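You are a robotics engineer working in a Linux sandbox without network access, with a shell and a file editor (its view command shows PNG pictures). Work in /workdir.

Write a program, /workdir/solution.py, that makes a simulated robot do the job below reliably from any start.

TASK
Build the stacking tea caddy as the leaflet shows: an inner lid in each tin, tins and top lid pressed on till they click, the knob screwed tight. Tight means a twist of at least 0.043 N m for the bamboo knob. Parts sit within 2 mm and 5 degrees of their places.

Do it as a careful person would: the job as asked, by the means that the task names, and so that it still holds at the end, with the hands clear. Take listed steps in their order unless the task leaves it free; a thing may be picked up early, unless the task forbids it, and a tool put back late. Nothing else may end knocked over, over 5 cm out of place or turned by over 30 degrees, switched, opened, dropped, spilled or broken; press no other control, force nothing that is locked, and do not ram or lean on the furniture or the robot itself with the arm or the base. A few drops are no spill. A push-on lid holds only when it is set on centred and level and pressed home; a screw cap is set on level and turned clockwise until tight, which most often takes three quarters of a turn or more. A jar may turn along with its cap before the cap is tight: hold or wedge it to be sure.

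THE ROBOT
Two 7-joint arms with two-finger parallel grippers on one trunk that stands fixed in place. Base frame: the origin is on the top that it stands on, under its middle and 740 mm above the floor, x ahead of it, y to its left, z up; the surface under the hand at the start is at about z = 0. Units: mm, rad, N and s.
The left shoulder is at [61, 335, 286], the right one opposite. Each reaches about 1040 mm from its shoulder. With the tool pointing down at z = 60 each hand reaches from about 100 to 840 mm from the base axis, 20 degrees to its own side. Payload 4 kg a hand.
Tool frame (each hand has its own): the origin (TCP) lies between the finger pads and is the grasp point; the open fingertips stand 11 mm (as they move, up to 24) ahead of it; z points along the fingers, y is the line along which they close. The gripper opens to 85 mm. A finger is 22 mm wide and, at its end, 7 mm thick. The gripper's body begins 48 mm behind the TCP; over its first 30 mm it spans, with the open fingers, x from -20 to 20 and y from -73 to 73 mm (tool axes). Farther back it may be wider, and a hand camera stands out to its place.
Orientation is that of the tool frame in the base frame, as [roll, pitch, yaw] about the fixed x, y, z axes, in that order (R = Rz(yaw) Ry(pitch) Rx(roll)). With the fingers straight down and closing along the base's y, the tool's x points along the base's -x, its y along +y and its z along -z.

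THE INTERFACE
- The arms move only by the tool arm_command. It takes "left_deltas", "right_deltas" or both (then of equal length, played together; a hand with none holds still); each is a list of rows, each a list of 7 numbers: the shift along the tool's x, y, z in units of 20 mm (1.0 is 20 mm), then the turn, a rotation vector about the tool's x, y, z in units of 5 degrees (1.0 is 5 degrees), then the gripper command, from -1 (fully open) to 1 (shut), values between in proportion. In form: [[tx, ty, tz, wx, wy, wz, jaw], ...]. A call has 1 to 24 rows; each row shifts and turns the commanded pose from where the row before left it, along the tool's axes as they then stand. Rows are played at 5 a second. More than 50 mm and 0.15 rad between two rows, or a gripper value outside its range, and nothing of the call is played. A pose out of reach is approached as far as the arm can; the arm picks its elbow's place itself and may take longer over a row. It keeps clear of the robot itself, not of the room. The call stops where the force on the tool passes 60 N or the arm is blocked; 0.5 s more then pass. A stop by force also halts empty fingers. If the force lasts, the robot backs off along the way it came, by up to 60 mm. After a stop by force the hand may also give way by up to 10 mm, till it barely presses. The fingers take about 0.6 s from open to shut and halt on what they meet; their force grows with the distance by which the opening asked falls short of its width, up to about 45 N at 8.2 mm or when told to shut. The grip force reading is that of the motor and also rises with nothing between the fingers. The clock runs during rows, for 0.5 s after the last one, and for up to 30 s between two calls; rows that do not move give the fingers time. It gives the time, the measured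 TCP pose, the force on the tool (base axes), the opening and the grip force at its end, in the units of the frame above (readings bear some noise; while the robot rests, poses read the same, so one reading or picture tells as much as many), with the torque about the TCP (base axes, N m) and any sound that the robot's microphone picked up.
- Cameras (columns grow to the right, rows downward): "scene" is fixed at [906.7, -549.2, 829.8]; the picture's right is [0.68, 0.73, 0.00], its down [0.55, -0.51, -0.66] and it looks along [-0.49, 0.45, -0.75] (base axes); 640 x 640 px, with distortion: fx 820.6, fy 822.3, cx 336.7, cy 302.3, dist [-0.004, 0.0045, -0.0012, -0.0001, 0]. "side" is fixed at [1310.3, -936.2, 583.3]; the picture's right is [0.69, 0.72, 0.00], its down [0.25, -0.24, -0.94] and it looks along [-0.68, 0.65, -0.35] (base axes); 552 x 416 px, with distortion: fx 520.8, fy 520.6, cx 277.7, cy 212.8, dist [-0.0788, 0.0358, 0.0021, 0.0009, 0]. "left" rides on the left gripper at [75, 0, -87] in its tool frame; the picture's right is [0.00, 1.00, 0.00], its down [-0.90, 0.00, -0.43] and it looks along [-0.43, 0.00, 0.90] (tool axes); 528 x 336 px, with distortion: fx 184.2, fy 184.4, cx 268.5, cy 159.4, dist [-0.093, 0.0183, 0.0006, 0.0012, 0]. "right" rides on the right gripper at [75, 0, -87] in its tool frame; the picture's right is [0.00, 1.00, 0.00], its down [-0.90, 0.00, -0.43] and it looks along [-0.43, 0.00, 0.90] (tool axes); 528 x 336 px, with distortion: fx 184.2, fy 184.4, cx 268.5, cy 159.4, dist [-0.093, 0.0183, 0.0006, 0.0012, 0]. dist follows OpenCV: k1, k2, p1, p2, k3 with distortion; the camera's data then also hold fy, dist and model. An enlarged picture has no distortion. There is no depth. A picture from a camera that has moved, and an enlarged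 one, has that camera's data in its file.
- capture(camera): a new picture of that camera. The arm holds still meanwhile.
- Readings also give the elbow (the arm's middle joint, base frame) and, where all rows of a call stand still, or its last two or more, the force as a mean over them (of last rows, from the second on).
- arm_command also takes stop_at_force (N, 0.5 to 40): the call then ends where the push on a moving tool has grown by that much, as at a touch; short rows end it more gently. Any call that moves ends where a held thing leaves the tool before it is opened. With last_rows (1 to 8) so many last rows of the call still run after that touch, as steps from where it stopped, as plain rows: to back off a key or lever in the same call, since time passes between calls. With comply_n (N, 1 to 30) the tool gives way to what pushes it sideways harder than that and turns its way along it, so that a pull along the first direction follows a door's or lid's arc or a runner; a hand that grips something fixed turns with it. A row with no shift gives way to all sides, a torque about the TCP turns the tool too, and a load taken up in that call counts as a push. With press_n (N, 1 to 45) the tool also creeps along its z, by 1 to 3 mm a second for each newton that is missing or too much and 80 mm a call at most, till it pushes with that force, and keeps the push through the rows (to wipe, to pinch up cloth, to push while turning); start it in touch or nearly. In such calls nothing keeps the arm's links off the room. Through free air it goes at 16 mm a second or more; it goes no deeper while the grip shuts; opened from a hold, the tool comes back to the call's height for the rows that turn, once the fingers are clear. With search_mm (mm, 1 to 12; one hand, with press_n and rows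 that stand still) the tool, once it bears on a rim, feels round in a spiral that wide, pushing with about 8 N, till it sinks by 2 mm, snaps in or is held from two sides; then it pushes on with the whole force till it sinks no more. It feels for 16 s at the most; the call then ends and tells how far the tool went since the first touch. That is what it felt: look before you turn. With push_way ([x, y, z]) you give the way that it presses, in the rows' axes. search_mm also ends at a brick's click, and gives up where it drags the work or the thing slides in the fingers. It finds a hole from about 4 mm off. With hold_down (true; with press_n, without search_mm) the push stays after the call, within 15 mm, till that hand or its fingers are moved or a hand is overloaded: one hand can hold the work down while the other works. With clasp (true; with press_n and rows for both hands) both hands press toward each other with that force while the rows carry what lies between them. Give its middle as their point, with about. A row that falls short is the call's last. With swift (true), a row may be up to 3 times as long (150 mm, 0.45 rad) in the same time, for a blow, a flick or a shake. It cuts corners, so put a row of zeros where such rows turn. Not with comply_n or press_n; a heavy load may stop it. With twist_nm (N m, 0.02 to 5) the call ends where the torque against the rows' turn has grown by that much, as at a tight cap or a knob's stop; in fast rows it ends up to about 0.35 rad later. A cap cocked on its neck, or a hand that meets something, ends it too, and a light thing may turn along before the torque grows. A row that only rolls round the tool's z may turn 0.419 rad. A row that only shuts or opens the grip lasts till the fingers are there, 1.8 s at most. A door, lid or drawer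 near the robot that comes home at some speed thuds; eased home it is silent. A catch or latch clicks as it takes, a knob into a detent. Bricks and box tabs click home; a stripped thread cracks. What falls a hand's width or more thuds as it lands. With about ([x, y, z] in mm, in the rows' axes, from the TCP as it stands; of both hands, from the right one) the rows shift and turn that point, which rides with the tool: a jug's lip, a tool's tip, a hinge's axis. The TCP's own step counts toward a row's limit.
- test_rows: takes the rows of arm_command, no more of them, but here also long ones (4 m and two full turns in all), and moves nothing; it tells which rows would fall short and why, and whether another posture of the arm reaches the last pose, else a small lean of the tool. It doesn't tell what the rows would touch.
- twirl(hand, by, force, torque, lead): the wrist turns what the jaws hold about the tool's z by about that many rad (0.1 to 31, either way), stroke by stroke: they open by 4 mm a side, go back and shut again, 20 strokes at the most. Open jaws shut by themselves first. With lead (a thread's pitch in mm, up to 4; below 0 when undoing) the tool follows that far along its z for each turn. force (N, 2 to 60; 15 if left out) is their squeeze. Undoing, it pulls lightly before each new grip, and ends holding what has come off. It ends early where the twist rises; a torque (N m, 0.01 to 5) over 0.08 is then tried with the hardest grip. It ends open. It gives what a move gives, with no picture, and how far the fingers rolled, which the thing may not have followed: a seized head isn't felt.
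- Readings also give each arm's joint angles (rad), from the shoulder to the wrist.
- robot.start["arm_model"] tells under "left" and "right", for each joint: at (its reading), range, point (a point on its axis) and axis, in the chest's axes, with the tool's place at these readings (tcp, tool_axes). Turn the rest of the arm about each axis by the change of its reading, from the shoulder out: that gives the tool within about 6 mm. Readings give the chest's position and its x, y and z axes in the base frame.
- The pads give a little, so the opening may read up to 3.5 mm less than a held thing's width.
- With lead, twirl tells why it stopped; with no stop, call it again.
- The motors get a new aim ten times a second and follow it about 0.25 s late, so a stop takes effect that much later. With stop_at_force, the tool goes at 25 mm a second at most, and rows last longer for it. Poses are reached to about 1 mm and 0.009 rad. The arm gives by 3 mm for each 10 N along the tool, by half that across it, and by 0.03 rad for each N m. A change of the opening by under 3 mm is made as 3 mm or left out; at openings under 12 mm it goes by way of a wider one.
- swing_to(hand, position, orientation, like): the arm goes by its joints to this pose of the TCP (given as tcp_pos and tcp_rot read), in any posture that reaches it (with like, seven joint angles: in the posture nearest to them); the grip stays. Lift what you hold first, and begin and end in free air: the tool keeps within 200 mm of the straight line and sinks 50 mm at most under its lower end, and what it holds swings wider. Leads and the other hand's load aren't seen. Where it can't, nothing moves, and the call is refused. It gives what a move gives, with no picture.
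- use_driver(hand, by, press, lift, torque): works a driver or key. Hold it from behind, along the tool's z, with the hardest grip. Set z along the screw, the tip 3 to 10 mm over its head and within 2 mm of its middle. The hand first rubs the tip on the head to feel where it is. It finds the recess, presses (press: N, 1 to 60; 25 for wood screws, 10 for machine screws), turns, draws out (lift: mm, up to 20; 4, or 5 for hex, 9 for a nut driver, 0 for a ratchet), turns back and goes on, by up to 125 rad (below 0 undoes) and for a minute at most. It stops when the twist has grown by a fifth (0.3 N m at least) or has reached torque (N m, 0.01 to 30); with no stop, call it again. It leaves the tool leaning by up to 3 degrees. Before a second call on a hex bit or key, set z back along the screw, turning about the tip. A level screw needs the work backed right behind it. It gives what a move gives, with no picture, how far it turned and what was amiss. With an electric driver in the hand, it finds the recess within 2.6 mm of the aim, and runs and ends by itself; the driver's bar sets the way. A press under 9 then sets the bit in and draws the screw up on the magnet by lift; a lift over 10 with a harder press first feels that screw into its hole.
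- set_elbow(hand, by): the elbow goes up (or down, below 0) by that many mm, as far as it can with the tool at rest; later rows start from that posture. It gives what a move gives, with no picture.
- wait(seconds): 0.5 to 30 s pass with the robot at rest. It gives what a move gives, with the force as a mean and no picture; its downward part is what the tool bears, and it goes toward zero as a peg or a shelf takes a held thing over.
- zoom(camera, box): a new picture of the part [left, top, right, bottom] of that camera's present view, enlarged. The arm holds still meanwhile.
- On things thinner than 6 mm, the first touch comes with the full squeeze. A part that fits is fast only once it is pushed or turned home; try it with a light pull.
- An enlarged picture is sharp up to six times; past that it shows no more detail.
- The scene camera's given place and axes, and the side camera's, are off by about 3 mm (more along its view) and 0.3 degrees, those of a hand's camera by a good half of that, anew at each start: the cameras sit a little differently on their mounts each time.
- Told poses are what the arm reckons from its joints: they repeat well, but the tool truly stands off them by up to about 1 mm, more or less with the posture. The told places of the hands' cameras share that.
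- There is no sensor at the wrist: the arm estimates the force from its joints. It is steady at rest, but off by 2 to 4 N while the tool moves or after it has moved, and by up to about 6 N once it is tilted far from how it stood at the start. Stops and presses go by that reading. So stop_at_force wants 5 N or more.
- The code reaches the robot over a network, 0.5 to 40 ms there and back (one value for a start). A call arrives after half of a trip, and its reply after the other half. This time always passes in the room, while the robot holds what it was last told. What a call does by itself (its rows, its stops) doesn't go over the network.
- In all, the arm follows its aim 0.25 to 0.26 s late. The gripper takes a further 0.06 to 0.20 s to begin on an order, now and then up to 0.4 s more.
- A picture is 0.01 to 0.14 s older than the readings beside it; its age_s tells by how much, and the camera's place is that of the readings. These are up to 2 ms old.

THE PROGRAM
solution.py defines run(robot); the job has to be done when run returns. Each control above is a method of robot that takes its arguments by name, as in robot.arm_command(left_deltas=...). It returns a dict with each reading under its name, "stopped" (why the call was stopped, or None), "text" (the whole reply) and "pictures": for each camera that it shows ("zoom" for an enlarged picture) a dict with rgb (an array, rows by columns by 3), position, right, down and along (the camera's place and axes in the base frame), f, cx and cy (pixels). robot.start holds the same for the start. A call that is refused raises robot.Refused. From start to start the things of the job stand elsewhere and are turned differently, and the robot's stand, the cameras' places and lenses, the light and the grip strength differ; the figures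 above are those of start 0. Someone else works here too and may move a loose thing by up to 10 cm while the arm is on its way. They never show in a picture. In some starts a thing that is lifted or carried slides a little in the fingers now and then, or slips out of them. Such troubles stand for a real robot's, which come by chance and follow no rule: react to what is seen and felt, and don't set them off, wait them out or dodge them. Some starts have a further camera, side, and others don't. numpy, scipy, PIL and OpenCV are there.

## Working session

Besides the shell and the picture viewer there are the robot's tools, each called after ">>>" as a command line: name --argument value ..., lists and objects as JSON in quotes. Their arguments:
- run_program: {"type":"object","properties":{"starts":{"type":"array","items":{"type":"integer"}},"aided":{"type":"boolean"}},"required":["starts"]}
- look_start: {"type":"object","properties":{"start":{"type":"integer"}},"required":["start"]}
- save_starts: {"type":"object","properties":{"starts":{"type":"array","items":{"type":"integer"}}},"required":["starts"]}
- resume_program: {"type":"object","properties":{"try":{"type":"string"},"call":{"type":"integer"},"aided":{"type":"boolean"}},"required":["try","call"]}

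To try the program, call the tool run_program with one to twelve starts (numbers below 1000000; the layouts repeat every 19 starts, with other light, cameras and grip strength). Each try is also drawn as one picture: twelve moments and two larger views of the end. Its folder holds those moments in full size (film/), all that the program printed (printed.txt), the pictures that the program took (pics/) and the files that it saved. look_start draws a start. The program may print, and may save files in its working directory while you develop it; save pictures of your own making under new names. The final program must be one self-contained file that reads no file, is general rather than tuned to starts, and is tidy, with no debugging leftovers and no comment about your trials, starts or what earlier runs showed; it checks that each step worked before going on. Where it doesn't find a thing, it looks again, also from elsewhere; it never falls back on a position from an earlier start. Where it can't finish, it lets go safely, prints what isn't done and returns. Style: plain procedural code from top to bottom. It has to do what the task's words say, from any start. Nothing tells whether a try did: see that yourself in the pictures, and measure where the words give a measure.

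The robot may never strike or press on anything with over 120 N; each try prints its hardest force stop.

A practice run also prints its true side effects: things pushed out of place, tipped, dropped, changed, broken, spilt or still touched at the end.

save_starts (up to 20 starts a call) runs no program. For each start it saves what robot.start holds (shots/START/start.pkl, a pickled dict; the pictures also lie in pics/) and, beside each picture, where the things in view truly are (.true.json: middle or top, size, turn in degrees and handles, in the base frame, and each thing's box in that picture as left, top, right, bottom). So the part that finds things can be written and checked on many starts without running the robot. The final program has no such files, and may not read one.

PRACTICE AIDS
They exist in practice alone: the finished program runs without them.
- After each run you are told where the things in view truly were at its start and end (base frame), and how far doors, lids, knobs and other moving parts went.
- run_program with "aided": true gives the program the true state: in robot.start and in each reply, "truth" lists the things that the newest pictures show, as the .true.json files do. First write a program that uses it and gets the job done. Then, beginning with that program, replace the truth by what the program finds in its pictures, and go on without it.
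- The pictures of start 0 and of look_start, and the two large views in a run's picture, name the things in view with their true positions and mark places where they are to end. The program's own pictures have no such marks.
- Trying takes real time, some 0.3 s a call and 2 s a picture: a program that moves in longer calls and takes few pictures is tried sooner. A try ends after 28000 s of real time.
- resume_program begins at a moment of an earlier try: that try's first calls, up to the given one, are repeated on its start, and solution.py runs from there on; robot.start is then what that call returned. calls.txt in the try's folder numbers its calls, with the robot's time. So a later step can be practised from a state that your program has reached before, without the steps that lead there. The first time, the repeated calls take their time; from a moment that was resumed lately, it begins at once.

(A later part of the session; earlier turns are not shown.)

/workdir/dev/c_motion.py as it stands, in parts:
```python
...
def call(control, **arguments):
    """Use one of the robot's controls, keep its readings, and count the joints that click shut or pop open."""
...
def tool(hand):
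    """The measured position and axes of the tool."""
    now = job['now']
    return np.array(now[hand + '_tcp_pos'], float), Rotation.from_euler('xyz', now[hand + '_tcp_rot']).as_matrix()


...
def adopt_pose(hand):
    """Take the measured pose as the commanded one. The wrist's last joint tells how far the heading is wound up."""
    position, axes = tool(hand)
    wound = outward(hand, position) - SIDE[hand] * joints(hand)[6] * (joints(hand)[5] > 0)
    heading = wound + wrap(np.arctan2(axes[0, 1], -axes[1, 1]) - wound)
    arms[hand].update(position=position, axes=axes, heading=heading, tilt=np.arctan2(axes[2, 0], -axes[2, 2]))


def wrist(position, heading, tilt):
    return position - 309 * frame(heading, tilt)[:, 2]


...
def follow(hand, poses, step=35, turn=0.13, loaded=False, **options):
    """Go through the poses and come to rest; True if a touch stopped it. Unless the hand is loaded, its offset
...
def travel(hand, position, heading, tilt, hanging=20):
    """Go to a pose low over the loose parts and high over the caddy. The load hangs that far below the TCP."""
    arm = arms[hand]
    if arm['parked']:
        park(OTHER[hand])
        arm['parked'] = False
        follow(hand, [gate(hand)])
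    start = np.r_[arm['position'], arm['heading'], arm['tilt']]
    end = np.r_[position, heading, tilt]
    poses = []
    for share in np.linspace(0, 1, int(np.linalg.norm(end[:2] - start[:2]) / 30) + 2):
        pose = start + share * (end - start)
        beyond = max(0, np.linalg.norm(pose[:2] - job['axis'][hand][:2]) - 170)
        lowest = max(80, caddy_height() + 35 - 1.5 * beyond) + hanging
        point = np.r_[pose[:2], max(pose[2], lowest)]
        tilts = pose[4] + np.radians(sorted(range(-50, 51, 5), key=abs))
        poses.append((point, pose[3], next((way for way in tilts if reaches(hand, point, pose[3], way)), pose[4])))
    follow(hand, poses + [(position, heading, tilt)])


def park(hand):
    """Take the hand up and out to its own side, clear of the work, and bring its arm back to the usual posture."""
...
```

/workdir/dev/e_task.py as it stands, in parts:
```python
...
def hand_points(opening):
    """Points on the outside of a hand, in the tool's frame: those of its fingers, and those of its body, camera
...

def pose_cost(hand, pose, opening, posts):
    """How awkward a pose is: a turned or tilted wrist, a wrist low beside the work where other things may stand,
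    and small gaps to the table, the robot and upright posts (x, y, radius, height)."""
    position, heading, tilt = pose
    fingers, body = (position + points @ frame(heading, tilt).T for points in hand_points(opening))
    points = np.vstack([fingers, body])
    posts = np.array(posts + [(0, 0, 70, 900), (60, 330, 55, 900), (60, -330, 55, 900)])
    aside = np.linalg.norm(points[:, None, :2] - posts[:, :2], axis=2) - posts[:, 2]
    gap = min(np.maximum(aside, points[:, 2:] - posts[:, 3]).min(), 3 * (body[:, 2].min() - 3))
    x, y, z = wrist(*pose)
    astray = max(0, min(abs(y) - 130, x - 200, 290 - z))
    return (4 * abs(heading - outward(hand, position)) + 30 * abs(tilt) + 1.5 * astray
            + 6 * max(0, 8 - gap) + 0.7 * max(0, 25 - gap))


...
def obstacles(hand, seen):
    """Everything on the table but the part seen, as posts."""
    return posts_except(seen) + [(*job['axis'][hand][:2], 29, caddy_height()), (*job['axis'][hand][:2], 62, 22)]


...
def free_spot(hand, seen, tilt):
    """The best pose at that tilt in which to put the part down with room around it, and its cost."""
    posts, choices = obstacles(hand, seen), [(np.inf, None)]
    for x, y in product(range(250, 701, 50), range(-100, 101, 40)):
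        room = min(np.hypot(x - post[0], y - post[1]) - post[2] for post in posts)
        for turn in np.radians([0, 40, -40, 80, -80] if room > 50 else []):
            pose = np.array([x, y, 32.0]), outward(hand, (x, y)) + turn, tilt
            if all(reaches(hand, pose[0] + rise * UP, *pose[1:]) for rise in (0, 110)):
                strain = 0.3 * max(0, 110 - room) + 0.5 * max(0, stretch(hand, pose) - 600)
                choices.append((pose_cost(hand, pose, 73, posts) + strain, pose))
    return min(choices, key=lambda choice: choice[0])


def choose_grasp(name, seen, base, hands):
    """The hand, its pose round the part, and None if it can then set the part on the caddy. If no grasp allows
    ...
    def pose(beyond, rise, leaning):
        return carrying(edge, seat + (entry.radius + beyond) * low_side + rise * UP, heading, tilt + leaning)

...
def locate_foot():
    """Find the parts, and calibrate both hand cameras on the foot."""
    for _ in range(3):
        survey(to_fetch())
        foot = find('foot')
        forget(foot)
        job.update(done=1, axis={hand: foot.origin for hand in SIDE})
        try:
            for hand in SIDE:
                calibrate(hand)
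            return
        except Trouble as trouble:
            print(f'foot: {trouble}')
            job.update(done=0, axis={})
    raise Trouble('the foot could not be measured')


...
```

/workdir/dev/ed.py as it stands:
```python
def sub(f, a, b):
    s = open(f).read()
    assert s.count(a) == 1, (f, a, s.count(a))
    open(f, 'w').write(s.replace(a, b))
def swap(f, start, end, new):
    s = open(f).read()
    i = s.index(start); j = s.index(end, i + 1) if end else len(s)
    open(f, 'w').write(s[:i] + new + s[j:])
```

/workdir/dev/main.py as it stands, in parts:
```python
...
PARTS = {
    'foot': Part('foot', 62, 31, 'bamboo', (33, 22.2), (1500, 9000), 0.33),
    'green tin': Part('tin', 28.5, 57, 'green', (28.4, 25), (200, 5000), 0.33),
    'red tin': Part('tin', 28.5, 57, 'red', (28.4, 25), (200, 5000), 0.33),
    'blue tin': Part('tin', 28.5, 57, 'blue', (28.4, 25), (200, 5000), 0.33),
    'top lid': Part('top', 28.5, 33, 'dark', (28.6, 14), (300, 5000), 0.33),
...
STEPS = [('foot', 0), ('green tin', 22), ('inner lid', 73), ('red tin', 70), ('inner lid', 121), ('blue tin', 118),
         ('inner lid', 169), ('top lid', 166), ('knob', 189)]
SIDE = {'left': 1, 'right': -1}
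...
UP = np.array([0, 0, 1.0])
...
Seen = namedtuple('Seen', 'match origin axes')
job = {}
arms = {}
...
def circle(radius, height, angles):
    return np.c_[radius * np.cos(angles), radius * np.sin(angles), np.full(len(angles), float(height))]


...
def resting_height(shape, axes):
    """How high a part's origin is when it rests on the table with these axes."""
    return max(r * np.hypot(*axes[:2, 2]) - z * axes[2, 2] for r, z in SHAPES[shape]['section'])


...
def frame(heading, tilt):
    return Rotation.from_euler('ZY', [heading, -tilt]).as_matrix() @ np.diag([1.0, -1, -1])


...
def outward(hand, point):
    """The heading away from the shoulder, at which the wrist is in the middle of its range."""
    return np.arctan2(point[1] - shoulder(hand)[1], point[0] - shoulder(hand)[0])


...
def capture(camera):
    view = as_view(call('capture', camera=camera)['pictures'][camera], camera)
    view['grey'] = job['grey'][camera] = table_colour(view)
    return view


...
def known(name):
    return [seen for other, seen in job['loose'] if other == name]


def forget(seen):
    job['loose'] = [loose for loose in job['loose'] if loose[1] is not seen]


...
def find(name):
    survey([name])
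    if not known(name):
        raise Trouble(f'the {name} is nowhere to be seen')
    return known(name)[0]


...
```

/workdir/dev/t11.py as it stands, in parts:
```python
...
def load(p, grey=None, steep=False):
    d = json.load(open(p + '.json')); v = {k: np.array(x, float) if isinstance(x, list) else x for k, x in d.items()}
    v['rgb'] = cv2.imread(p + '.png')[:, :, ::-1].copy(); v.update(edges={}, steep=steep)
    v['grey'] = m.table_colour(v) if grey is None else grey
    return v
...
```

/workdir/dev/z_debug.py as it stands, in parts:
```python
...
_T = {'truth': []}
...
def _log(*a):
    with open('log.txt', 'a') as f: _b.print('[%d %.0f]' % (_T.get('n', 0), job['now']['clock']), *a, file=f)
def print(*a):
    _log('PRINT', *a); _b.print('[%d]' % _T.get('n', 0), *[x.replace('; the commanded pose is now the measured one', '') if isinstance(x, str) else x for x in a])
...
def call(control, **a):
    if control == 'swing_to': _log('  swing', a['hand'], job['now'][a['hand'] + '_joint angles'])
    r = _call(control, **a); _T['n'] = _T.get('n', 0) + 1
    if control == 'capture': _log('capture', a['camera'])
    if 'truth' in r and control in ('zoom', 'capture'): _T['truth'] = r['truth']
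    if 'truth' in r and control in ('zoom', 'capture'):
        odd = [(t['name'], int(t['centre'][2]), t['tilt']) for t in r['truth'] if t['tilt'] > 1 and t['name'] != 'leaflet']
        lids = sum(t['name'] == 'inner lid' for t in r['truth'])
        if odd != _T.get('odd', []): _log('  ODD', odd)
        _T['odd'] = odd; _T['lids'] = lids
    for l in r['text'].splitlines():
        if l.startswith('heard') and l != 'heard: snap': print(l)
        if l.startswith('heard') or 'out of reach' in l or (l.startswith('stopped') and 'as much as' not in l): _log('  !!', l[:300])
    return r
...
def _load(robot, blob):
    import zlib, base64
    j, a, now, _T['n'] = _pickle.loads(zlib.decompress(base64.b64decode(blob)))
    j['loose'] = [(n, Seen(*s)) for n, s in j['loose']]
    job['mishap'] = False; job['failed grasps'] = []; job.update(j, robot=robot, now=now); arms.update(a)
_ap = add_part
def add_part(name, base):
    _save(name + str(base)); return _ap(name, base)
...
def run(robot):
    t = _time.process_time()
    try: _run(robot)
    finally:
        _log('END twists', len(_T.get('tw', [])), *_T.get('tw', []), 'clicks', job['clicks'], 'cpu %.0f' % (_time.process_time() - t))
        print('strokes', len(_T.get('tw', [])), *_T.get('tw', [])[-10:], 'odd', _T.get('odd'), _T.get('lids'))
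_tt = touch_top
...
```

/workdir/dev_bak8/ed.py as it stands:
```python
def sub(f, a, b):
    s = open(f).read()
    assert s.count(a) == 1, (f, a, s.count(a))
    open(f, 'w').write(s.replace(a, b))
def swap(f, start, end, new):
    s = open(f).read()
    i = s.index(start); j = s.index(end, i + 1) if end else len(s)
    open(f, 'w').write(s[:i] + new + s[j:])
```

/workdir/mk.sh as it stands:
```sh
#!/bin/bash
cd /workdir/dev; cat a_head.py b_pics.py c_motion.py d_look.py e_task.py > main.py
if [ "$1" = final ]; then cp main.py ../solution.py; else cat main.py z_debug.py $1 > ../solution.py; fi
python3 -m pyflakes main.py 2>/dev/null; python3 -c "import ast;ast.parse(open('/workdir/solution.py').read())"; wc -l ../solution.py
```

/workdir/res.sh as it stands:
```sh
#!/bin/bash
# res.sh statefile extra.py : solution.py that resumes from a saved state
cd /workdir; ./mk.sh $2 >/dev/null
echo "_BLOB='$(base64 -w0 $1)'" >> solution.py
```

View /workdir/runs/079_start4005/film.png

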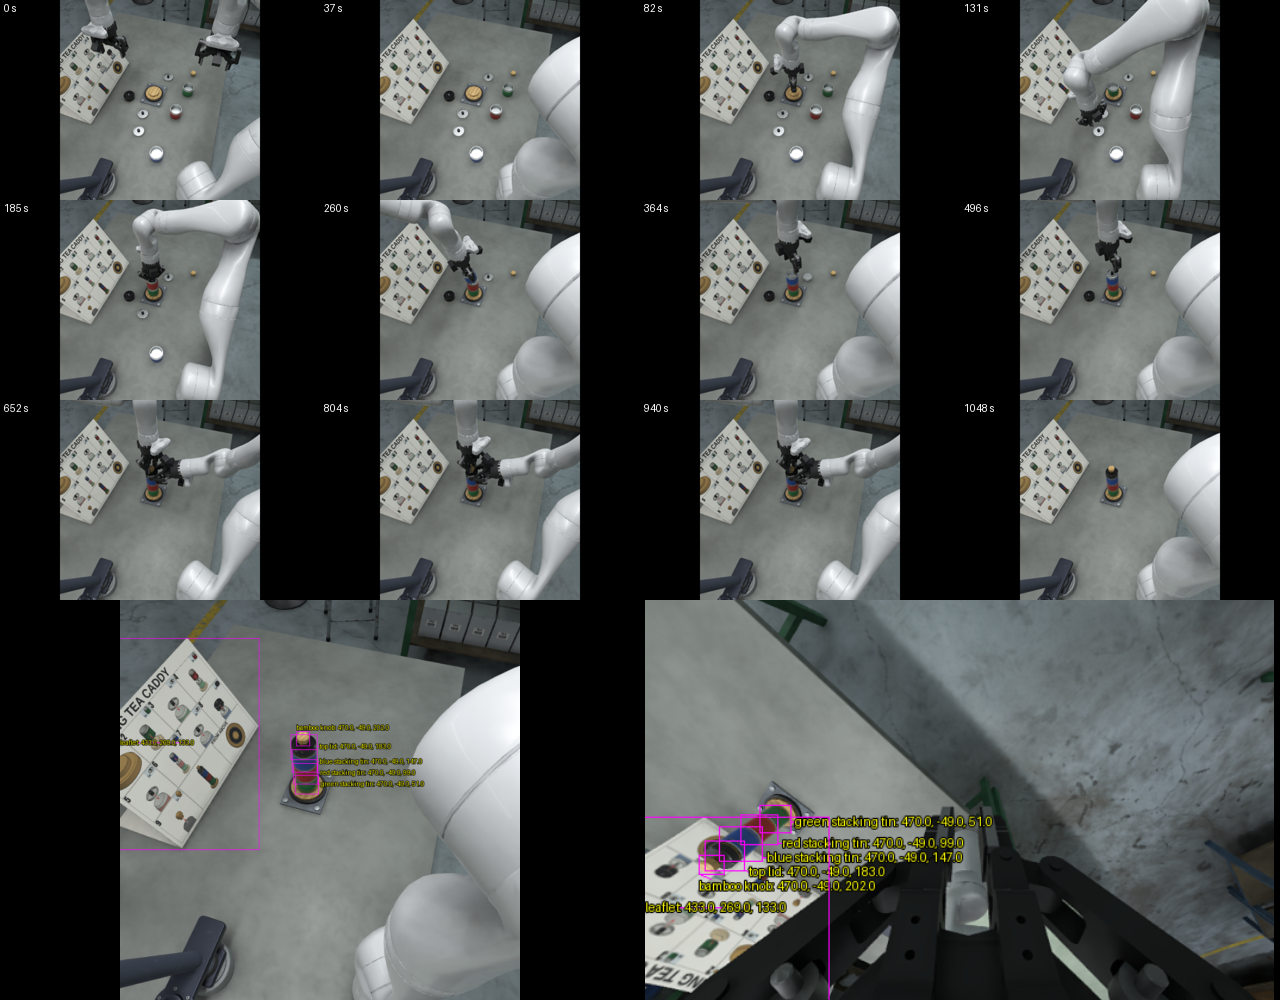

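```bash
cd /workdir; cat > dev/x19.py <<'E'
def run(robot):
    n = robot.start
    _b.print({k: n[k] for k in n if k.startswith('left')}, n['text'][:600])
    robot.capture(camera='scene')
    try: robot.capture(camera='side')
    except Exception as e: _b.print(e)
    robot.capture(camera='right')
E
./mk.sh x19.py
```

```text
1349 ../solution.py
```

>>> resume_program --try "runs/079_start4005" --call 197

```text
start 4005: the program ran to its end; ended at 357 s after 3 calls; force stops 0; side effects: none; picture: runs/080_start4005/film.png
truly, at the start (base frame, mm): inner lid middle [346.0, -34.0, 8.0], turned 151.0 degrees; inner lid middle [254.0, -48.0, 8.0], turned 41.0 degrees; inner lid middle [604.0, -90.0, 8.0], turned 152.0 degrees; green stacking tin middle [533.0, -218.0, 29.0], turned 61.0 degrees; red stacking tin middle [389.0, -191.0, 29.0], turned 64.0 degrees; blue stacking tin middle [168.0, -166.0, 29.0], turned 179.0 degrees; top lid middle [417.0, 67.0, 17.0], turned 120.0 degrees; bamboo knob middle [662.0, -220.0, 13.0], turned 2.0 degrees; leaflet middle [433.0, 269.0, 133.0], turned -3.0 degrees; bamboo caddy foot middle [470.0, -50.0, 19.0], turned 0.0 degrees
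truly, at the end (base frame, mm): inner lid middle [470.0, -50.0, 129.0], turned 139.0 degrees; inner lid middle [470.0, -50.0, 81.0], turned 19.0 degrees; inner lid middle [599.0, -87.0, 8.0], turned -32.0 degrees; green stacking tin middle [470.0, -50.0, 51.0], turned 81.0 degrees; red stacking tin middle [470.0, -50.0, 99.0], turned 77.0 degrees; blue stacking tin middle [470.0, -50.0, 147.0], turned -145.0 degrees; top lid middle [417.0, 67.0, 17.0], turned 120.0 degrees; bamboo knob middle [662.0, -220.0, 13.0], turned 2.0 degrees; bamboo caddy foot middle [470.0, -50.0, 19.0], turned -1.0 degrees; leaflet middle [433.0, 269.0, 133.0], turned -3.0 degrees
{'left_tcp_pos': [606.6, -68.8, 89.6], 'left_tcp_rot': [-3.114, -0.949, -1.991], 'left_force': [-0.4, 1.0, 1.0], 'left_mean force': [-0.22, 0.52, 1.21], 'left_wrist_torque': [0.31, -0.06, -0.12], 'left_gripper_width': 67.2, 'left_gripper_force': 0.2, 'left_joint angles': [-0.079, 1.459, -1.157, 0.881, 0.222, 1.15, 1.59], 'left_elbow': [474.9, 371.9, 338.1], "left joints allow a turn about the tool's z of": [1.745, -5.061]} clock: 356.7
left_tcp_pos: [606.6, -68.8, 89.6]
left_tcp_rot: [-3.114, -0.949, -1.991]
left_force: [-0.4, 1.0, 1.0]
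left_mean force: [-0.22, 0.52, 1.21]
left_wrist_torque: [0.31, -0.06, -0.12]
left_gripper_width: 67.2
left_gripper_force: 0.2
left_joint angles: [-0.079, 1.459, -1.157, 0.881, 0.222, 1.15, 1.59]
left_elbow: [474.9, 371.9, 338.1]
right_tcp_pos: [290.1, -549.9, 390.1]
right_tcp_rot: [3.138, 0.005, -0.766]
right_force: [-0.7, 0.1, -1.6]
right_mean force: [-0.53, 0.36, -1.66]
right_wrist_torque: [0.18, -0.31, -0.23]
right_gripper_width: 73.3
right_gripper_force: 0.1
right_joint angle
```

```bash
cd /workdir/dev; python3 - <<'E'
from ed import *
sub('c_motion.py', '''The load hangs that far below the TCP."""
    arm = arms[hand]
''', '''The load hangs that far below the TCP.
    A steeply tilted hand arrives higher and lifts its elbow first, to keep the arm over what stands beside the work."""
    arm, steep = arms[hand], abs(tilt) > 0.5
    arrival = position + UP * steep * np.clip(310 - wrist(position, heading, tilt)[2], 0, 60)
''')
sub('c_motion.py', "    end = np.r_[position, heading, tilt]\n", "    end = np.r_[arrival, heading, tilt]\n")
sub('c_motion.py', """    follow(hand, poses + [(position, heading, tilt)])
""", """    follow(hand, poses + [(arrival, heading, tilt)])
    if steep:
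        with suppress(Trouble):
            call('set_elbow', hand=hand, by=200)
        follow(hand, [(position, heading, tilt)])
""")
sub('z_debug.py', """    if control == 'capture': _log""", """    if control == 'set_elbow': _log('  elbow', a['hand'], _T.get('last'), '->', r[a['hand'] + '_elbow'], r[a['hand'] + '_joint angles'], tool(a['hand'])[0] - arms[a['hand']]['position'], [l for l in r['text'].splitlines() if not l.startswith(('left', 'right', 'clock', 'chest', 'truth'))])
    if control == 'arm_command':
        h = 'left' if 'left_deltas' in a else 'right'; _T['last'] = (r[h + '_elbow'], r[h + '_joint angles'])
        if r[h + '_elbow'][2] < _T.get('low' + h, [0, 0, 999])[2]: _T['low' + h] = r[h + '_elbow'] + [_T['n']]
    if control == 'capture': _log""")
sub('z_debug.py', """        print('strokes',""", """        _log('LOW', _T.get('lowleft'), _T.get('lowright'))
        print('strokes',""")
E
cat > x20.py <<'E'
def run(robot):
    _load(robot, _BLOB)
    job['now'] = robot.start
    adopt_pose('right'); adopt_pose('left')
    n = job['done']
    for _ in range(3):
        if job['done'] == n: add_part(*STEPS[job['done']])
    for h in SIDE: park(h)
    print('LOW', _T.get('lowleft'), _T.get('lowright'))
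E
cd ..; ls runs/079_start4005/*.bin runs/079_start4004/*knob*; ./res.sh runs/079_start4005/state_187_inner_lid169.bin x20.py
```

```text
runs/079_start4004/state_219_knob189.bin
runs/079_start4004/state_251_knob189.bin
runs/079_start4005/state_117_inner_lid121.bin
runs/079_start4005/state_133_blue_tin118.bin
runs/079_start4005/state_170_inner_lid169.bin
runs/079_start4005/state_187_inner_lid169.bin
runs/079_start4005/state_207_inner_lid169.bin
runs/079_start4005/state_231_inner_lid169.bin
runs/079_start4005/state_254_top_lid166.bin
runs/079_start4005/state_284_knob189.bin
runs/079_start4005/state_304_screw.bin
runs/079_start4005/state_38_green_tin22.bin
runs/079_start4005/state_69_inner_lid73.bin
runs/079_start4005/state_85_red_tin70.bin
```

>>> resume_program --try "runs/079_start4005" --call 187

```text
start 4005: the program ran to its end; ended at 546 s after 96 calls; force stops 0; side effects: none; picture: runs/081_start4005/film.png
truly, at the start (base frame, mm): inner lid middle [346.0, -34.0, 8.0], turned 151.0 degrees; inner lid middle [254.0, -48.0, 8.0], turned 41.0 degrees; inner lid middle [604.0, -90.0, 8.0], turned 152.0 degrees; green stacking tin middle [533.0, -218.0, 29.0], turned 61.0 degrees; red stacking tin middle [389.0, -191.0, 29.0], turned 64.0 degrees; blue stacking tin middle [168.0, -166.0, 29.0], turned 179.0 degrees; top lid middle [417.0, 67.0, 17.0], turned 120.0 degrees; bamboo knob middle [662.0, -220.0, 13.0], turned 2.0 degrees; leaflet middle [433.0, 269.0, 133.0], turned -3.0 degrees; bamboo caddy foot middle [470.0, -50.0, 19.0], turned 0.0 degrees
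truly, at the end (base frame, mm): inner lid middle [470.0, -50.0, 129.0], turned 139.0 degrees; inner lid middle [470.0, -50.0, 81.0], turned 19.0 degrees; inner lid middle [469.0, -50.0, 177.0], turned -80.0 degrees; green stacking tin middle [470.0, -50.0, 51.0], turned 81.0 degrees; red stacking tin middle [470.0, -50.0, 99.0], turned 77.0 degrees; blue stacking tin middle [470.0, -50.0, 147.0], turned -145.0 degrees; top lid middle [417.0, 67.0, 17.0], turned 120.0 degrees; bamboo knob middle [662.0, -220.0, 13.0], turned 2.0 degrees; leaflet middle [435.0, 291.0, 133.0], turned -4.0 degrees
[204] heard: thud
[204] inner lid: stopped in row 9 (left hand): the held thing left the tool
[231] inner lid: the fingers met something on their way to the inner lid
[283] LOW [471.0, 380.0, 363.2, 195] [157.1, 49.9, 438.0, 232]
```

```bash
cd /workdir; grep -v "stack" runs/081_start4005/log.txt | cut -c1-330; python3 - <<'E'
import json,glob
f=sorted(glob.glob('/workdir/shots/15/**/*scene.true.json',recursive=True))
print([t for t in json.load(open(f[0])) if t['name']=='leaflet'] if isinstance(json.load(open(f[0])),list) else json.load(open(f[0])))
E
```

```text
[190 324] capture scene
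[191 324]   see inner lid m 0.65 [596.5 -81.2   8.2] tilt 180.0 
[196 355]   elbow left ([471.0, 380.0, 363.2], [-0.098, 1.4, -1.18, 0.888, 0.206, 1.199, 1.538]) -> [439.8, 269.1, 456.0] [0.175, 1.155, -0.171, 0.911, -0.812, 1.349, 2.009] [-0.6 -0.2 -0.2] []
[196 355]   !! left hand out of reach, approached as far as the arm can: row 1
[198 356]   see inner lid m 0.66 [598.  -86.8   8.2] tilt 180.0 
[198 356] GRASP inner lid left [602.1 -77.   23.3] turn -76 tilt 55 REST [250.  60.  32.] turn 0 tilt -42
[200 361]   elbow left ([440.0, 256.6, 451.0], [0.204, 1.169, -0.162, 0.897, -0.827, 1.337, 2.0]) -> [440.0, 256.6, 451.0] [0.204, 1.169, -0.162, 0.897, -0.827, 1.337, 2.0] [ 0.  -0.1  0. ] []
[200 361]   !! left hand out of reach, approached as far as the arm can: row 1
[204 368] PRINT heard: thud
[204 368]   !! heard: thud
[204 368]   !! stopped in row 9 (left hand): the held thing left the tool; the commanded pose is now the measured one
[204 368] PRINT inner lid: stopped in row 9 (left hand): the held thing left the tool; the commanded pose is now the measured one
[217 393]   swing left [0.579, -0.072, 1.283, 1.609, 0.073, 1.553, -0.061]
[219 397] capture scene
[220 397]   see inner lid m 0.57 [453.  154.8   8.2] tilt 180.0 
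[225 426]   elbow right ([145.0, 24.9, 495.0], [1.349, 1.051, -0.049, 1.154, 1.086, 1.471, -2.241]) -> [145.0, 24.9, 495.0] [1.349, 1.051, -0.049, 1.154, 1.086, 1.471, -2.241] [-0.1 -0.1  0.3] []
[225 426]   !! right hand out of reach, approached as far as the arm can: row 1
[227 428]   see inner lid m 0.70 [456.5 148.8   8.2] tilt 180.0 
[227 428] GRASP inner lid right [446.  153.6  21.9] turn -76 tilt 62 REST [ 250. -100.   32.] turn 0 tilt -42
[229 432]   elbow right ([156.1, 32.0, 478.0], [1.326, 1.096, -0.035, 1.189, 1.098, 1.41, -2.299]) -> [156.1, 32.0, 478.0] [1.326, 1.096, -0.035, 1.189, 1.098, 1.41, -2.299] [-0.1 -0.1  0.1] []
[229 432]   !! right hand out of reach, approached as far as the arm can: row 1
[231 434]   feel True [ 0.7 -0.1 45. ] F [-0.8 -0.6  1.3]
[231 434] PRINT inner lid: the fingers met something on their way to the inner lid
[244 458] capture scene
[245 458]   see inner lid m 0.60 [453.2 154.9   8.2] tilt 180.0 
[250 482]   elbow right ([249.1, -128.0, 603.1], [0.84, 0.721, -0.375, 2.192, 2.468, 0.995, -2.738]) -> [227.8, -118.1, 608.0] [0.92, 0.702, -0.264, 2.194, 2.492, 0.949, -2.812] [ 0.   0.3 -0.2] []
[250 482]   !! right hand out of reach, approached as far as the arm can: row 1
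[252 484]   see inner lid m 0.67 [456.5 149.9   8.2] tilt 180.0 
[252 484] GRASP inner lid right [447.1 143.2  21.9] turn -15 tilt 62 REST [ 250. -100.   32.] turn 0 tilt -42
[254 489]   elbow right ([291.9, -114.0, 562.9], [0.768, 0.86, -0.445, 2.159, 2.525, 1.107, -2.723]) -> [231.9, -82.0, 579.1] [0.984, 0.801, -0.141, 2.168, 2.585, 0.979, -2.939] [0.  0.2 0.2] []
[254 489]   !! right hand out of reach, approached as far as the arm can: row 1
[260 504]   elbow right ([388.0, -184.9, 506.1], [0.436, 1.031, -0.78, 1.623, 0.452, 1.496, -0.522]) -> [288.0, -106.2, 559.9] [0.794, 0.864, -0.14, 1.641, 0.08, 1.381, -0.089] [-0.3  0.1  0.3] []
[260 504]   !! right hand out of reach, approached as far as the arm can: row 1
[262 508]   feel True [0.7 0.5 2.5] F [-1.7  0.2  1.4]
[266 513]   see inner lid m 0.66 [256.5 -88.8   8.2] tilt 0.0 
[266 513] GRASP inner lid right [256.5 -88.8  30. ] turn 0 tilt 0 
[271 524]   held inner lid m 0.51 moved [ 0.5 -0.7 -0. ] pitch 0.4 w 12.8 
[276 533]   EDGE 24.4 True short 0.8 F [-0.1 -2.3  2.5] False
[282 544]   swing right [-0.178, -0.01, 0.593, 1.604, 0.0, 1.543, 0.005]
[283 546] PRINT LOW [471.0, 380.0, 363.2, 195] [157.1, 49.9, 438.0, 232]
{'time_s': 0.0, 'things': [{'name': 'inner lid', 'centre': [346.0, -34.0, 8.0], 'size': [52.0, 52.0, 16.0], 'yaw': 151.0, 'tilt': 0, 'foot_top_z': [0.0, 16.0], 'box': [357, 295, 391, 318]}, {'name': 'inner lid', 'centre': [254.0, -48.0, 8.0], 'size': [52.0, 52.0, 16.0], 'yaw': 41.0, 'tilt': 0, 'foot_top_z': [0.0, 16.0], 'box': [328, 264, 361, 285]}, {'name': 'inner lid', 'centre': [604.0, -90.0, 8.0], 'size': [52.0, 52.0, 16.0], 'yaw': 152.0, 'tilt': 0, 'foot_top_z': [0.0, 16.0], 'box': [390, 414, 430, 445]}, {'name': 'green stacking tin', 'centre': [533.0, -218.0, 29.0], 'size': [57.0, 57.0, 57.0],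 'yaw': 61.0, 'tilt': 0, 'foot_top_z': [0.0, 57.0], 'box': [275, 375, 321, 436]}, {'name': 'red stacking tin', 'centre': [389.0, -191.0, 29.0], 'size': [57.0, 57.0, 57.0], 'yaw': 64.0, 'tilt': 0, 'foot_top_z': [0.0, 57.0], 'box': [264, 307, 305, 362]}, {'name': 'blue stacking tin', 'centre': [168.0, -166.0, 29.0], 'size': [57.0, 57.0, 57.0], 'yaw': 179.0, 'tilt': 0, 'foot_top_z': [0.0, 57.0], 'box': [239, 226, 275, 272]}, {'name': 'top lid', 'centre': [417.0, 67.0, 17.0], 'size': [57.0, 57.0, 33.0], 'yaw': 120.0, 'tilt': 0, 'foot_top_z': [0.0, 33.0], 'box': [435, 298, 474, 333]}, {'name': 'bamboo knob', 'centre': [662.0, -220.0, 13.0], 'size': [28.0, 28.0, 25.0], 'yaw': 2.0, 'tilt': 0, 'foot_top_z': [0.0, 25.0], 'box': [320, 471, 343, 498]}, {'name': 'leaflet', 'centre': [433.0, 269.0, 133.0], 'size': [420.0, 193.0, 265.0], 'yaw': -3.0, 'tilt': 0, 'foot_top_z': [0.0, 265.0], 'box': [464, 93, 677, 401]}, {'name': 'bamboo caddy foot', 'centre': [470.0, -50.0, 19.0], 'size': [84.0, 84.0, 25.0], 'yaw': 0.0, 'tilt': 0, 'foot_top_z': [6.0, 31.0], 'box': [367, 331, 427, 374]}]}
```

View /workdir/runs/080_start4005/film.png

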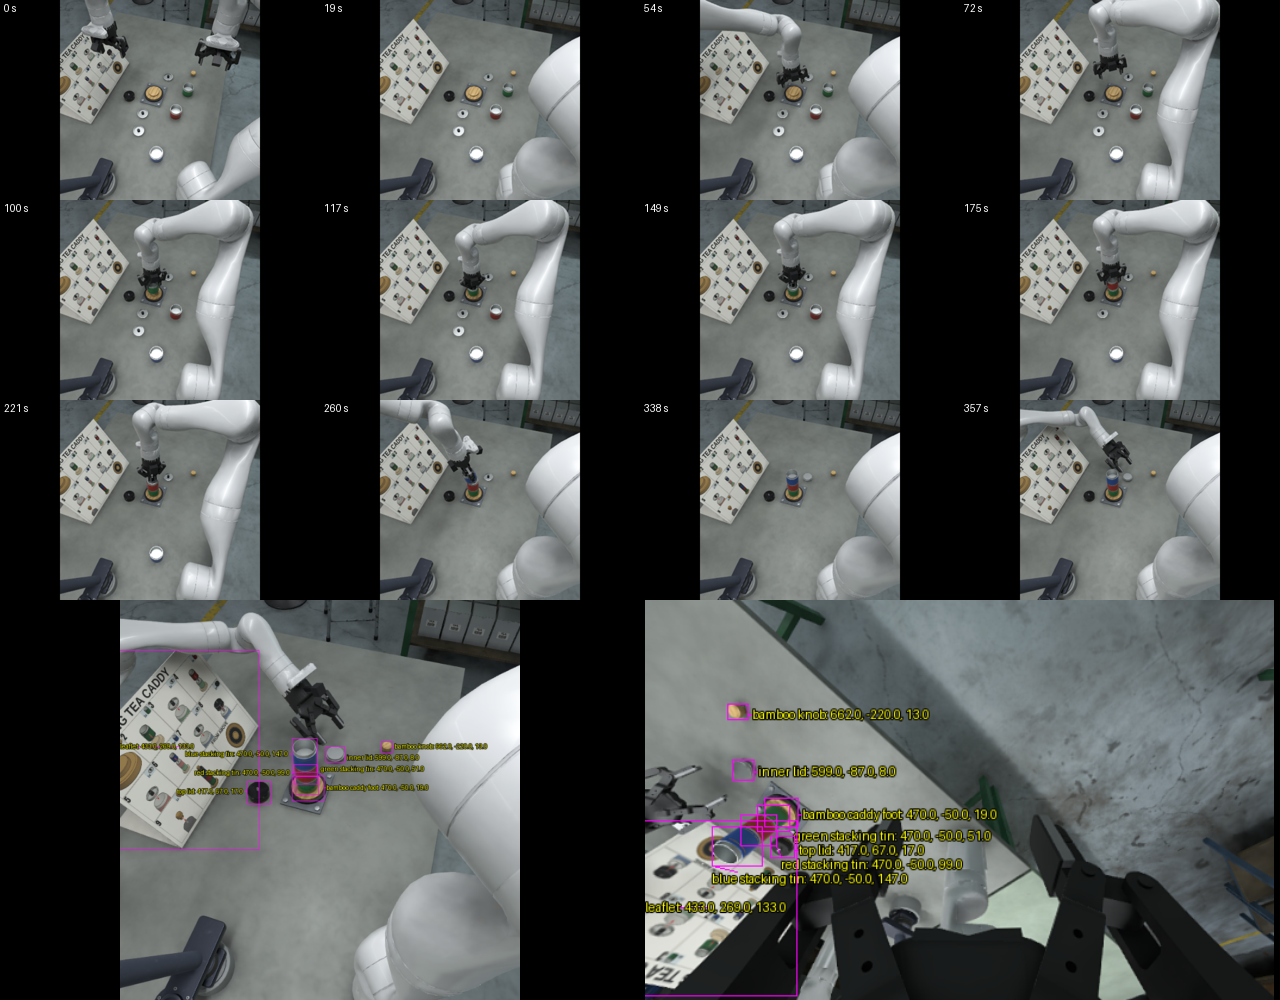

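```bash
cd /workdir/dev; cp main.py main_old.py; python3 - <<'E'
from ed import *
sub('e_task.py', '''def pose_cost(hand, pose, opening, posts):
    """How awkward a pose is: a turned or tilted wrist, a wrist low beside the work where other things may stand,
    and small gaps to the table, the robot and upright posts (x, y, radius, height)."""
''', '''def beyond_work(points, *places):
    """How far points lie outside the area that is known to be clear: that over which the parts were spread, with
    some more places. Outside it, other things may stand, such as the leaflet."""
    ways = circle(1, 0, np.arange(0, 2 * np.pi, np.pi / 8)).T
    bounds = np.vstack([job['spread'] @ ways + 55, *(place @ ways + 25 for place in places)]).max(0)
    return (points @ ways - bounds).max(-1)


def pose_cost(hand, pose, opening, posts):
    """How awkward a pose is: a turned or tilted wrist, a hand low outside the clear area, and small gaps to the
    table, the robot and upright posts (x, y, radius, height)."""
''')
sub('e_task.py', """    x, y, z = wrist(*pose)
    astray = max(0, min(abs(y) - 130, x - 200, 290 - z))
""", """    astray = max(0, np.minimum(beyond_work(body, position) - 0.5 * body[:, 2], 280 - body[:, 2]).max())
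""")
sub('e_task.py', """    for x, y in product(range(250, 701, 50), range(-100, 101, 40)):
        room = min(np.hypot(x - post[0], y - post[1]) - post[2] for post in posts)
""", """    for x, y in product(range(250, 701, 50), range(-200, 201, 50)):
        room = min(-beyond_work(np.array([x, y, 0])), *(np.hypot(x - post[0], y - post[1]) - post[2] for post in posts))
""")
sub('e_task.py', """        foot = find('foot')
        forget(foot)
""", """        foot = find('foot')
        job['spread'] = np.array([seen.origin for _, seen in job['loose']] + [[100, -100, 0], [100, 100, 0]])
        forget(foot)
""")
E
cd ..; ./mk.sh; cat > dev/t16.py <<'E'
import sys, glob, json, time; sys.path.insert(0, '/workdir/dev')
import main as m, main_old as o, numpy as np
from scipy.spatial.transform import Rotation
def things(k):
    T = json.load(open(sorted(glob.glob('/workdir/shots/%d/**/*scene.true.json' % k, recursive=True))[0]))['things']
    return T
def setup(M, T):
    M.job.update(loose=[], axis={}, done=1); M.job['failed grasps'] = []
    for h in M.SIDE: M.arms[h] = dict(parked=False)
    for t in T:
        n = 'foot' if 'foot' in t['name'] else 'knob' if 'knob' in t['name'] else t['name'].replace('stacking ', '')
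        if n == 'leaflet': leaf = t; continue
        M.job['loose'].append((n, M.Seen(1, np.array(t['centre']) * [1, 1, 0], np.eye(3))))
    M.job['spread'] = np.array([s.origin for _, s in M.job['loose']] + [[100, -100, 0], [100, 100, 0]])
    f = M.known('foot')[0]; M.forget(f); M.job['axis'] = {h: f.origin for h in M.SIDE}
    return leaf
def leaf_gap(leaf, pose, opening):
    P = pose[0] + np.vstack(m.hand_points(opening)) @ m.frame(*pose[1:]).T
    q = (P - leaf['centre']) @ Rotation.from_euler('z', leaf['yaw'], degrees=True).as_matrix()
    z = P[:, 2]
    return np.max([abs(q[:, 0]) - 210, (-96 + 0.5 * z - q[:, 1]) * 0.89, q[:, 1] - 96, z - 265], 0).min() if leaf['centre'][2] > 100 else 999
if __name__ == '__main__':
  for k in range(19):
    T = things(k); R = []
    for M in (o, m):
        leaf = setup(M, T); r = []
        for name, base in M.STEPS[1:]:
            if not M.known(name): M.job['done'] += 1; continue
            s = M.known(name)[0]; M.forget(s)
            h, p, _ = M.choose_grasp(name, s, base, M.SIDE)
            r.append('%s:%s%d/%d g%d' % (name[0], h[0], np.degrees(p[1] - M.outward(h, s.origin)).round(), np.degrees(p[2]).round(), leaf_gap(leaf, p, 73))); M.job['done'] += 1
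        R.append(r)
    print(k, [(a, b) for a, b in zip(*R) if a != b], 'mingap', min(int(b.split(' g')[1]) for b in R[1]))
E
python3 dev/t16.py
```

```text
1361 ../solution.py
0 [] mingap 32
1 [] mingap 39
2 [] mingap 53
3 [] mingap 54
4 [] mingap 22
5 [] mingap 61
6 [] mingap 52
7 [] mingap 37
8 [('t:l0/0 g60', 't:r0/0 g52')] mingap 30
9 [] mingap 61
10 [] mingap 18
11 [] mingap 86
12 [] mingap 43
13 [] mingap 31
14 [('t:l0/0 g999', 't:l-15/0 g999')] mingap 999
15 [('t:r30/0 g45', 't:r45/0 g45')] mingap 45
16 [] mingap 19
17 [] mingap 60
18 [] mingap 26
```

```bash
cd /workdir; cat > dev/t17.py <<'E'
import sys; sys.path.insert(0, '/workdir/dev')
from t16 import *
rng = np.random.default_rng(1)
res = {'main': [], 'main_old': []}
for it in range(int(sys.argv[1])):
    k = rng.integers(19); T = things(k)
    name, base, lean, done = [('red tin', 70, 90, 3), ('inner lid', 121, 180, 4), ('top lid', 166, 158, 7), ('blue tin', 118, 0, 5), ('inner lid', 169, 0, 6), ('blue tin', 118, 180, 5), ('blue tin', 118, 90, 5)][it % 7]
    leaf = setup(m, T)
    if leaf['centre'][2] < 100: continue
    Rz = Rotation.from_euler('z', leaf['yaw'], degrees=True).as_matrix()
    c = np.array(leaf['centre']) * [1, 1, 0] + Rz @ [rng.uniform(-200, 200), -96 - rng.uniform(30, 110), 0]
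    axes = Rotation.from_euler('ZY', [rng.uniform(0, 360), lean], degrees=True).as_matrix()
    part = m.PARTS[name]
    origin = np.r_[c[:2] - axes[:2, 2] * part.height / 2, m.resting_height(part.shape, axes) if lean else 0]
    out = []
    for M in (o, m):
        setup(M, T)
        for n, _ in M.STEPS[1:done + 1]:
            if M.known(n): M.forget(M.known(n)[0])
        M.job['done'] = done
        if min(np.hypot(*(c[:2] - p[:2])) - p[2] for p in M.obstacles('left', None)) < 32: break
        try:
            h, p, r = M.choose_grasp(name, M.Seen(1, origin, axes), base, M.SIDE)
            g = min(leaf_gap(leaf, p, 73), leaf_gap(leaf, r, 73) if r else 999)
            out.append('%s %d/%d g%d' % (h[0], np.degrees(p[1] - M.outward(h, c)).round(), np.degrees(p[2]).round(), g))
        except M.Trouble: g = np.nan; out.append('NONE')
        res[M.__name__].append(g)
    if len(out) == 2 and not (min(res['main'][-1], res['main_old'][-1]) > 5 and 'NONE' not in out): print(k, name, lean, c.round()[:2], out)
for k, v in res.items(): v = np.array(v); print(k, len(v), 'hit', (v < 0).sum(), 'deep', (v < -15).sum(), 'none', np.isnan(v).sum())
E
time python3 dev/t17.py 210
```

```text
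8 red tin 90 [ 467. -279.] ['r -26/-25 g-25', 'r -26/0 g-13']
4 top lid 158 [ 511. -139.] ['r -112/-25 g-64', 'r 68/31 g-30']
2 inner lid 0 [541. 133.] ['l 0/0 g-3', 'l -45/0 g19']
6 blue tin 180 [463.  45.] ['r 105/62 g57', 'r 105/62 g-6']
7 blue tin 90 [428. 183.] ['l 116/-25 g-69', 'l -64/17 g-6']
1 inner lid 0 [349. 150.] ['l 0/0 g-6', 'l -30/0 g9']
4 blue tin 180 [435. -73.] ['l 75/62 g-12', 'l 60/55 g3']
10 inner lid 180 [467. 112.] ['r -45/62 g-2', 'r -30/62 g10']
6 top lid 158 [283.  72.] ['r 52/-25 g-45', 'r 52/-15 g-28']
6 blue tin 180 [479.  75.] ['r 90/62 g38', 'r 90/62 g-6']
17 blue tin 90 [477. 101.] ['r 2/-15 g-31', 'l -104/24 g-2']
9 inner lid 180 [557. 103.] ['r -45/62 g-22', 'r 75/62 g24']
4 blue tin 180 [490. -82.] ['l -105/55 g3', 'l 60/62 g-1']
10 blue tin 90 [447.  66.] ['r 27/-25 g-2', 'r 27/-15 g13']
16 inner lid 180 [569. -87.] ['r -30/62 g-15', 'l -45/62 g51']
8 blue tin 180 [455.  94.] ['r 90/62 g-72', 'l -30/55 g16']
4 red tin 90 [ 484. -108.] ['r -114/-25 g-45', 'r 66/24 g4']
15 inner lid 180 [235. 117.] ['r -90/62 g1', 'r 30/62 g55']
16 blue tin 180 [408. -86.] ['l 75/55 g-25', 'l -105/55 g11']
18 red tin 90 [491. 184.] ['l 86/-25 g-65', 'l -94/17 g-7']
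12 top lid 158 [259. 157.] ['r -16/-25 g-21', 'l -87/31 g-1']
6 blue tin 180 [589.  50.] ['l 15/62 g10', 'r -30/62 g-6']
16 red tin 90 [674. -96.] ['r 13/0 g-8', 'r 13/0 g23']
10 inner lid 180 [312. 132.] ['r -75/62 g-21', 'r 30/62 g37']
15 top lid 158 [526. 111.] ['l 73/-25 g-28', 'l -107/31 g-7']
8 top lid 158 [ 427. -285.] ['r -26/-25 g-17', 'r -26/-15 g-2']
8 blue tin 90 [412. -82.] ['r -15/-25 g-9', 'l -110/24 g38']
4 top lid 158 [ 498. -134.] ['r -5/-25 g-2', 'r -5/-25 g-2']
4 inner lid 0 [ 584. -148.] ['r 0/0 g-7', 'r 75/0 g18']
3 top lid 158 [368. 136.] ['r -59/62 g-7', 'r -59/62 g-7']
4 blue tin 180 [ 529. -120.] ['r -30/62 g-9', 'r -30/62 g-9']
8 blue tin 180 [ 427. -284.] ['r -105/62 g-28', 'l 15/62 g46']
9 blue tin 90 [410.  93.] ['r -79/62 g-25', 'l 5/17 g0']
8 inner lid 180 [ 463. -247.] ['l -75/62 g-72', 'l 15/62 g19']
8 blue tin 180 [406.  34.] ['r 105/62 g-65', 'l 75/55 g70']
6 inner lid 180 [202.  73.] ['r 105/62 g-8', 'r 105/62 g-8']
17 top lid 158 [439. 103.] ['l 18/-25 g4', 'l 18/-25 g4']
6 blue tin 180 [456.  48.] ['r 105/62 g53', 'r 105/62 g-6']
11 top lid 158 [409. 135.] ['r 59/-25 g-27', 'l -39/31 g-24']
13 blue tin 0 [509. 156.] ['r 0/0 g4', 'l -105/0 g8']
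16 blue tin 180 [435. -83.] ['l 75/62 g-28', 'l 60/62 g-15']
8 inner lid 180 [ 461. -100.] ['l -90/62 g-75', 'l -15/55 g11']
18 blue tin 0 [548. 173.] ['l 0/0 g3', 'l -30/0 g14']
4 blue tin 90 [ 702. -164.] ['r -74/-15 g-6', 'r 106/17 g-7']
5 top lid 158 [308. 111.] ['r 61/-25 g0', 'r 61/-15 g17']
8 blue tin 180 [466.  11.] ['r -15/62 g-28', 'r -15/62 g22']
4 top lid 158 [ 694. -128.] ['r -69/-15 g21', 'r -69/-15 g-1']
0 blue tin 0 [401. 158.] ['l 0/0 g-8', 'l -45/0 g13']
3 inner lid 0 [353. 142.] ['l 0/0 g1', 'l -60/0 g34']
16 blue tin 90 [678. -90.] ['r -91/-25 g-26', 'r 89/17 g21']
0 red tin 90 [559.  81.] ['l 99/-25 g-20', 'l -81/17 g41']
4 inner lid 180 [489. -72.] ['l -105/55 g3', 'l 75/55 g-21']
0 top lid 158 [548.  78.] ['l 115/-25 g-10', 'r 48/-15 g6']
7 inner lid 0 [558. 179.] ['l 0/0 g-4', 'l -60/0 g26']
8 top lid 158 [427. -11.] ['l 23/-25 g-60', 'r -60/-15 g-1']
main 176 hit 25 deep 5 none 0
main_old 176 hit 42 deep 26 none 0
real	4m14.142s
user	4m12.047s
sys	0m0.073s
```

```bash
cd /workdir; python3 - <<'E'
import sys; sys.path.insert(0,'dev')
from ed import *
sub('dev/z_debug.py', "job.update(j, robot=robot, now=now); arms.update(a)", "job.update(j, robot=robot, now=now); arms.update(a); job.setdefault('spread', np.array(globals().get('_SPREAD', [[0, 0, 0]]), float))")
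sub('dev/z_debug.py', "or 'out of reach' in l or", "or ('out of reach' in l and control != 'set_elbow') or")
sub('dev/z_debug.py', ", tool(a['hand'])[0] - arms[a['hand']]['position'], [l for l in r['text'].splitlines() if not l.startswith(('left', 'right', 'clock', 'chest', 'truth'))])", ")")
E
./res.sh runs/079_start4005/state_187_inner_lid169.bin x20.py; echo "_SPREAD=[[346,-34,0],[254,-48,0],[604,-90,0],[533,-218,0],[389,-191,0],[168,-166,0],[417,67,0],[662,-220,0],[100,100,0],[100,-100,0]]" >> solution.py
```

```text
(no output)
```

>>> resume_program --try "runs/079_start4005" --call 187

```text
start 4005: the program ran to its end; ended at 414 s after 42 calls; force stops 0; side effects: none; picture: runs/082_start4005/film.png
truly, at the start (base frame, mm): inner lid middle [346.0, -34.0, 8.0], turned 151.0 degrees; inner lid middle [254.0, -48.0, 8.0], turned 41.0 degrees; inner lid middle [604.0, -90.0, 8.0], turned 152.0 degrees; green stacking tin middle [533.0, -218.0, 29.0], turned 61.0 degrees; red stacking tin middle [389.0, -191.0, 29.0], turned 64.0 degrees; blue stacking tin middle [168.0, -166.0, 29.0], turned 179.0 degrees; top lid middle [417.0, 67.0, 17.0], turned 120.0 degrees; bamboo knob middle [662.0, -220.0, 13.0], turned 2.0 degrees; leaflet middle [433.0, 269.0, 133.0], turned -3.0 degrees; bamboo caddy foot middle [470.0, -50.0, 19.0], turned 0.0 degrees
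truly, at the end (base frame, mm): inner lid middle [469.0, -51.0, 177.0], turned -117.0 degrees; green stacking tin middle [470.0, -50.0, 51.0], turned 81.0 degrees; red stacking tin middle [470.0, -50.0, 99.0], turned 77.0 degrees; blue stacking tin middle [470.0, -50.0, 147.0], turned -145.0 degrees; top lid middle [417.0, 67.0, 17.0], turned 120.0 degrees; bamboo knob middle [662.0, -220.0, 13.0], turned 2.0 degrees; leaflet middle [433.0, 269.0, 133.0], turned -3.0 degrees
[229] LOW [215.1, 283.0, 674.1, 188] [408.0, -201.1, 484.0, 205]
```

```bash
cd /workdir; grep -v "stack" runs/082_start4005/log.txt | cut -c1-230; ./res.sh runs/079_start4004/state_219_knob189.bin x20.py; echo "_SPREAD=[[258,-115,0],[101,-95,0],[561,-160,0],[455,-173,0],[377,117,0],[240,6,0],[631,-53,0],[591,4,0],[100,100,0],[100,-100,0]]" >> solution.py
```

```text
[190 324] capture scene
[191 324]   see inner lid m 0.65 [596.5 -81.2   8.2] tilt 180.0 
[196 350]   elbow right ([329.9, -345.1, 607.9], [-0.035, 0.703, -0.34, 2.236, 0.394, -0.66, 0.14]) -> [323.0, -315.2, 613.8] [0.077, 0.679, -0.185, 2.239, 0.49, -0.702, -0.005]
[198 352]   see inner lid m 0.67 [598.8 -86.3   8.2] tilt 180.0 
[198 352] GRASP inner lid right [590.6 -93.   23.3] turn 15 tilt 55 REST [ 250. -100.   32.] turn 0 tilt -42
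[200 356]   elbow right ([328.6, -308.0, 608.0], [0.103, 0.7, -0.164, 2.206, 0.478, -0.698, -0.016]) -> [329.0, -308.0, 608.8] [0.103, 0.698, -0.166, 2.206, 0.48, -0.696, -0.016]
[206 372]   elbow right ([408.0, -201.1, 484.0], [0.375, 1.093, -0.916, 1.623, 0.534, 1.543, -0.62]) -> [297.1, -115.0, 559.0] [0.754, 0.869, -0.204, 1.639, 0.113, 1.382, -0.129]
[208 376]   feel True [0.2 0.7 2.3] F [-0.5  0.7  0.3]
[212 382]   see inner lid m 0.69 [257.1 -91.5   8.2] tilt 0.0 
[212 382] GRASP inner lid right [257.1 -91.5  30. ] turn 0 tilt 0 
[217 391]   held inner lid m 0.54 moved [ 0.5 -0.6  0. ] pitch 0.3 w 12.8 
[222 401]   EDGE 24.4 True short 0.6 F [-0.4 -1.2  1.3] False
[228 412]   swing right [-0.26, -0.007, 0.511, 1.602, 0.0, 1.546, 0.009]
[229 414] PRINT LOW [215.1, 283.0, 674.1, 188] [408.0, -201.1, 484.0, 205]
```

>>> resume_program --try "runs/079_start4004" --call 219

```text
start 4004: the program ran to its end; ended at 535 s after 91 calls; force stops 0; side effects: caddy knob on the floor; picture: runs/083_start4004/film.png
truly, at the start (base frame, mm): inner lid middle [258.0, -115.0, 8.0], turned -28.0 degrees; inner lid middle [101.0, -95.0, 8.0], turned -61.0 degrees; inner lid middle [561.0, -160.0, 8.0], turned 36.0 degrees; green stacking tin middle [455.0, -173.0, 29.0], turned -73.0 degrees; red stacking tin middle [377.0, 117.0, 29.0], turned 158.0 degrees; blue stacking tin middle [240.0, 6.0, 29.0], turned -44.0 degrees; top lid middle [631.0, -53.0, 17.0], turned -8.0 degrees; bamboo knob middle [591.0, 4.0, 14.0], turned 139.0 degrees; bamboo caddy foot middle [420.0, -50.0, 19.0], turned 0.0 degrees; leaflet middle [697.0, 235.0, 20.0], turned 11.0 degrees
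truly, at the end (base frame, mm): green stacking tin middle [419.0, -51.0, 51.0], turned -87.0 degrees; red stacking tin middle [419.0, -51.0, 99.0], turned 141.0 degrees; blue stacking tin middle [419.0, -51.0, 147.0], turned -68.0 degrees; top lid middle [419.0, -51.0, 183.0], turned -21.0 degrees
[234] heard: thud
[257] knob: a pose was out of reach
[260] heard: thud
[261] heard: thud
[262] heard: thud
[294] knob: the knob is nowhere to be seen
[306] LOW [406.8, 161.9, 455.0, 223] [318.9, -386.9, 613.0, 296]
```

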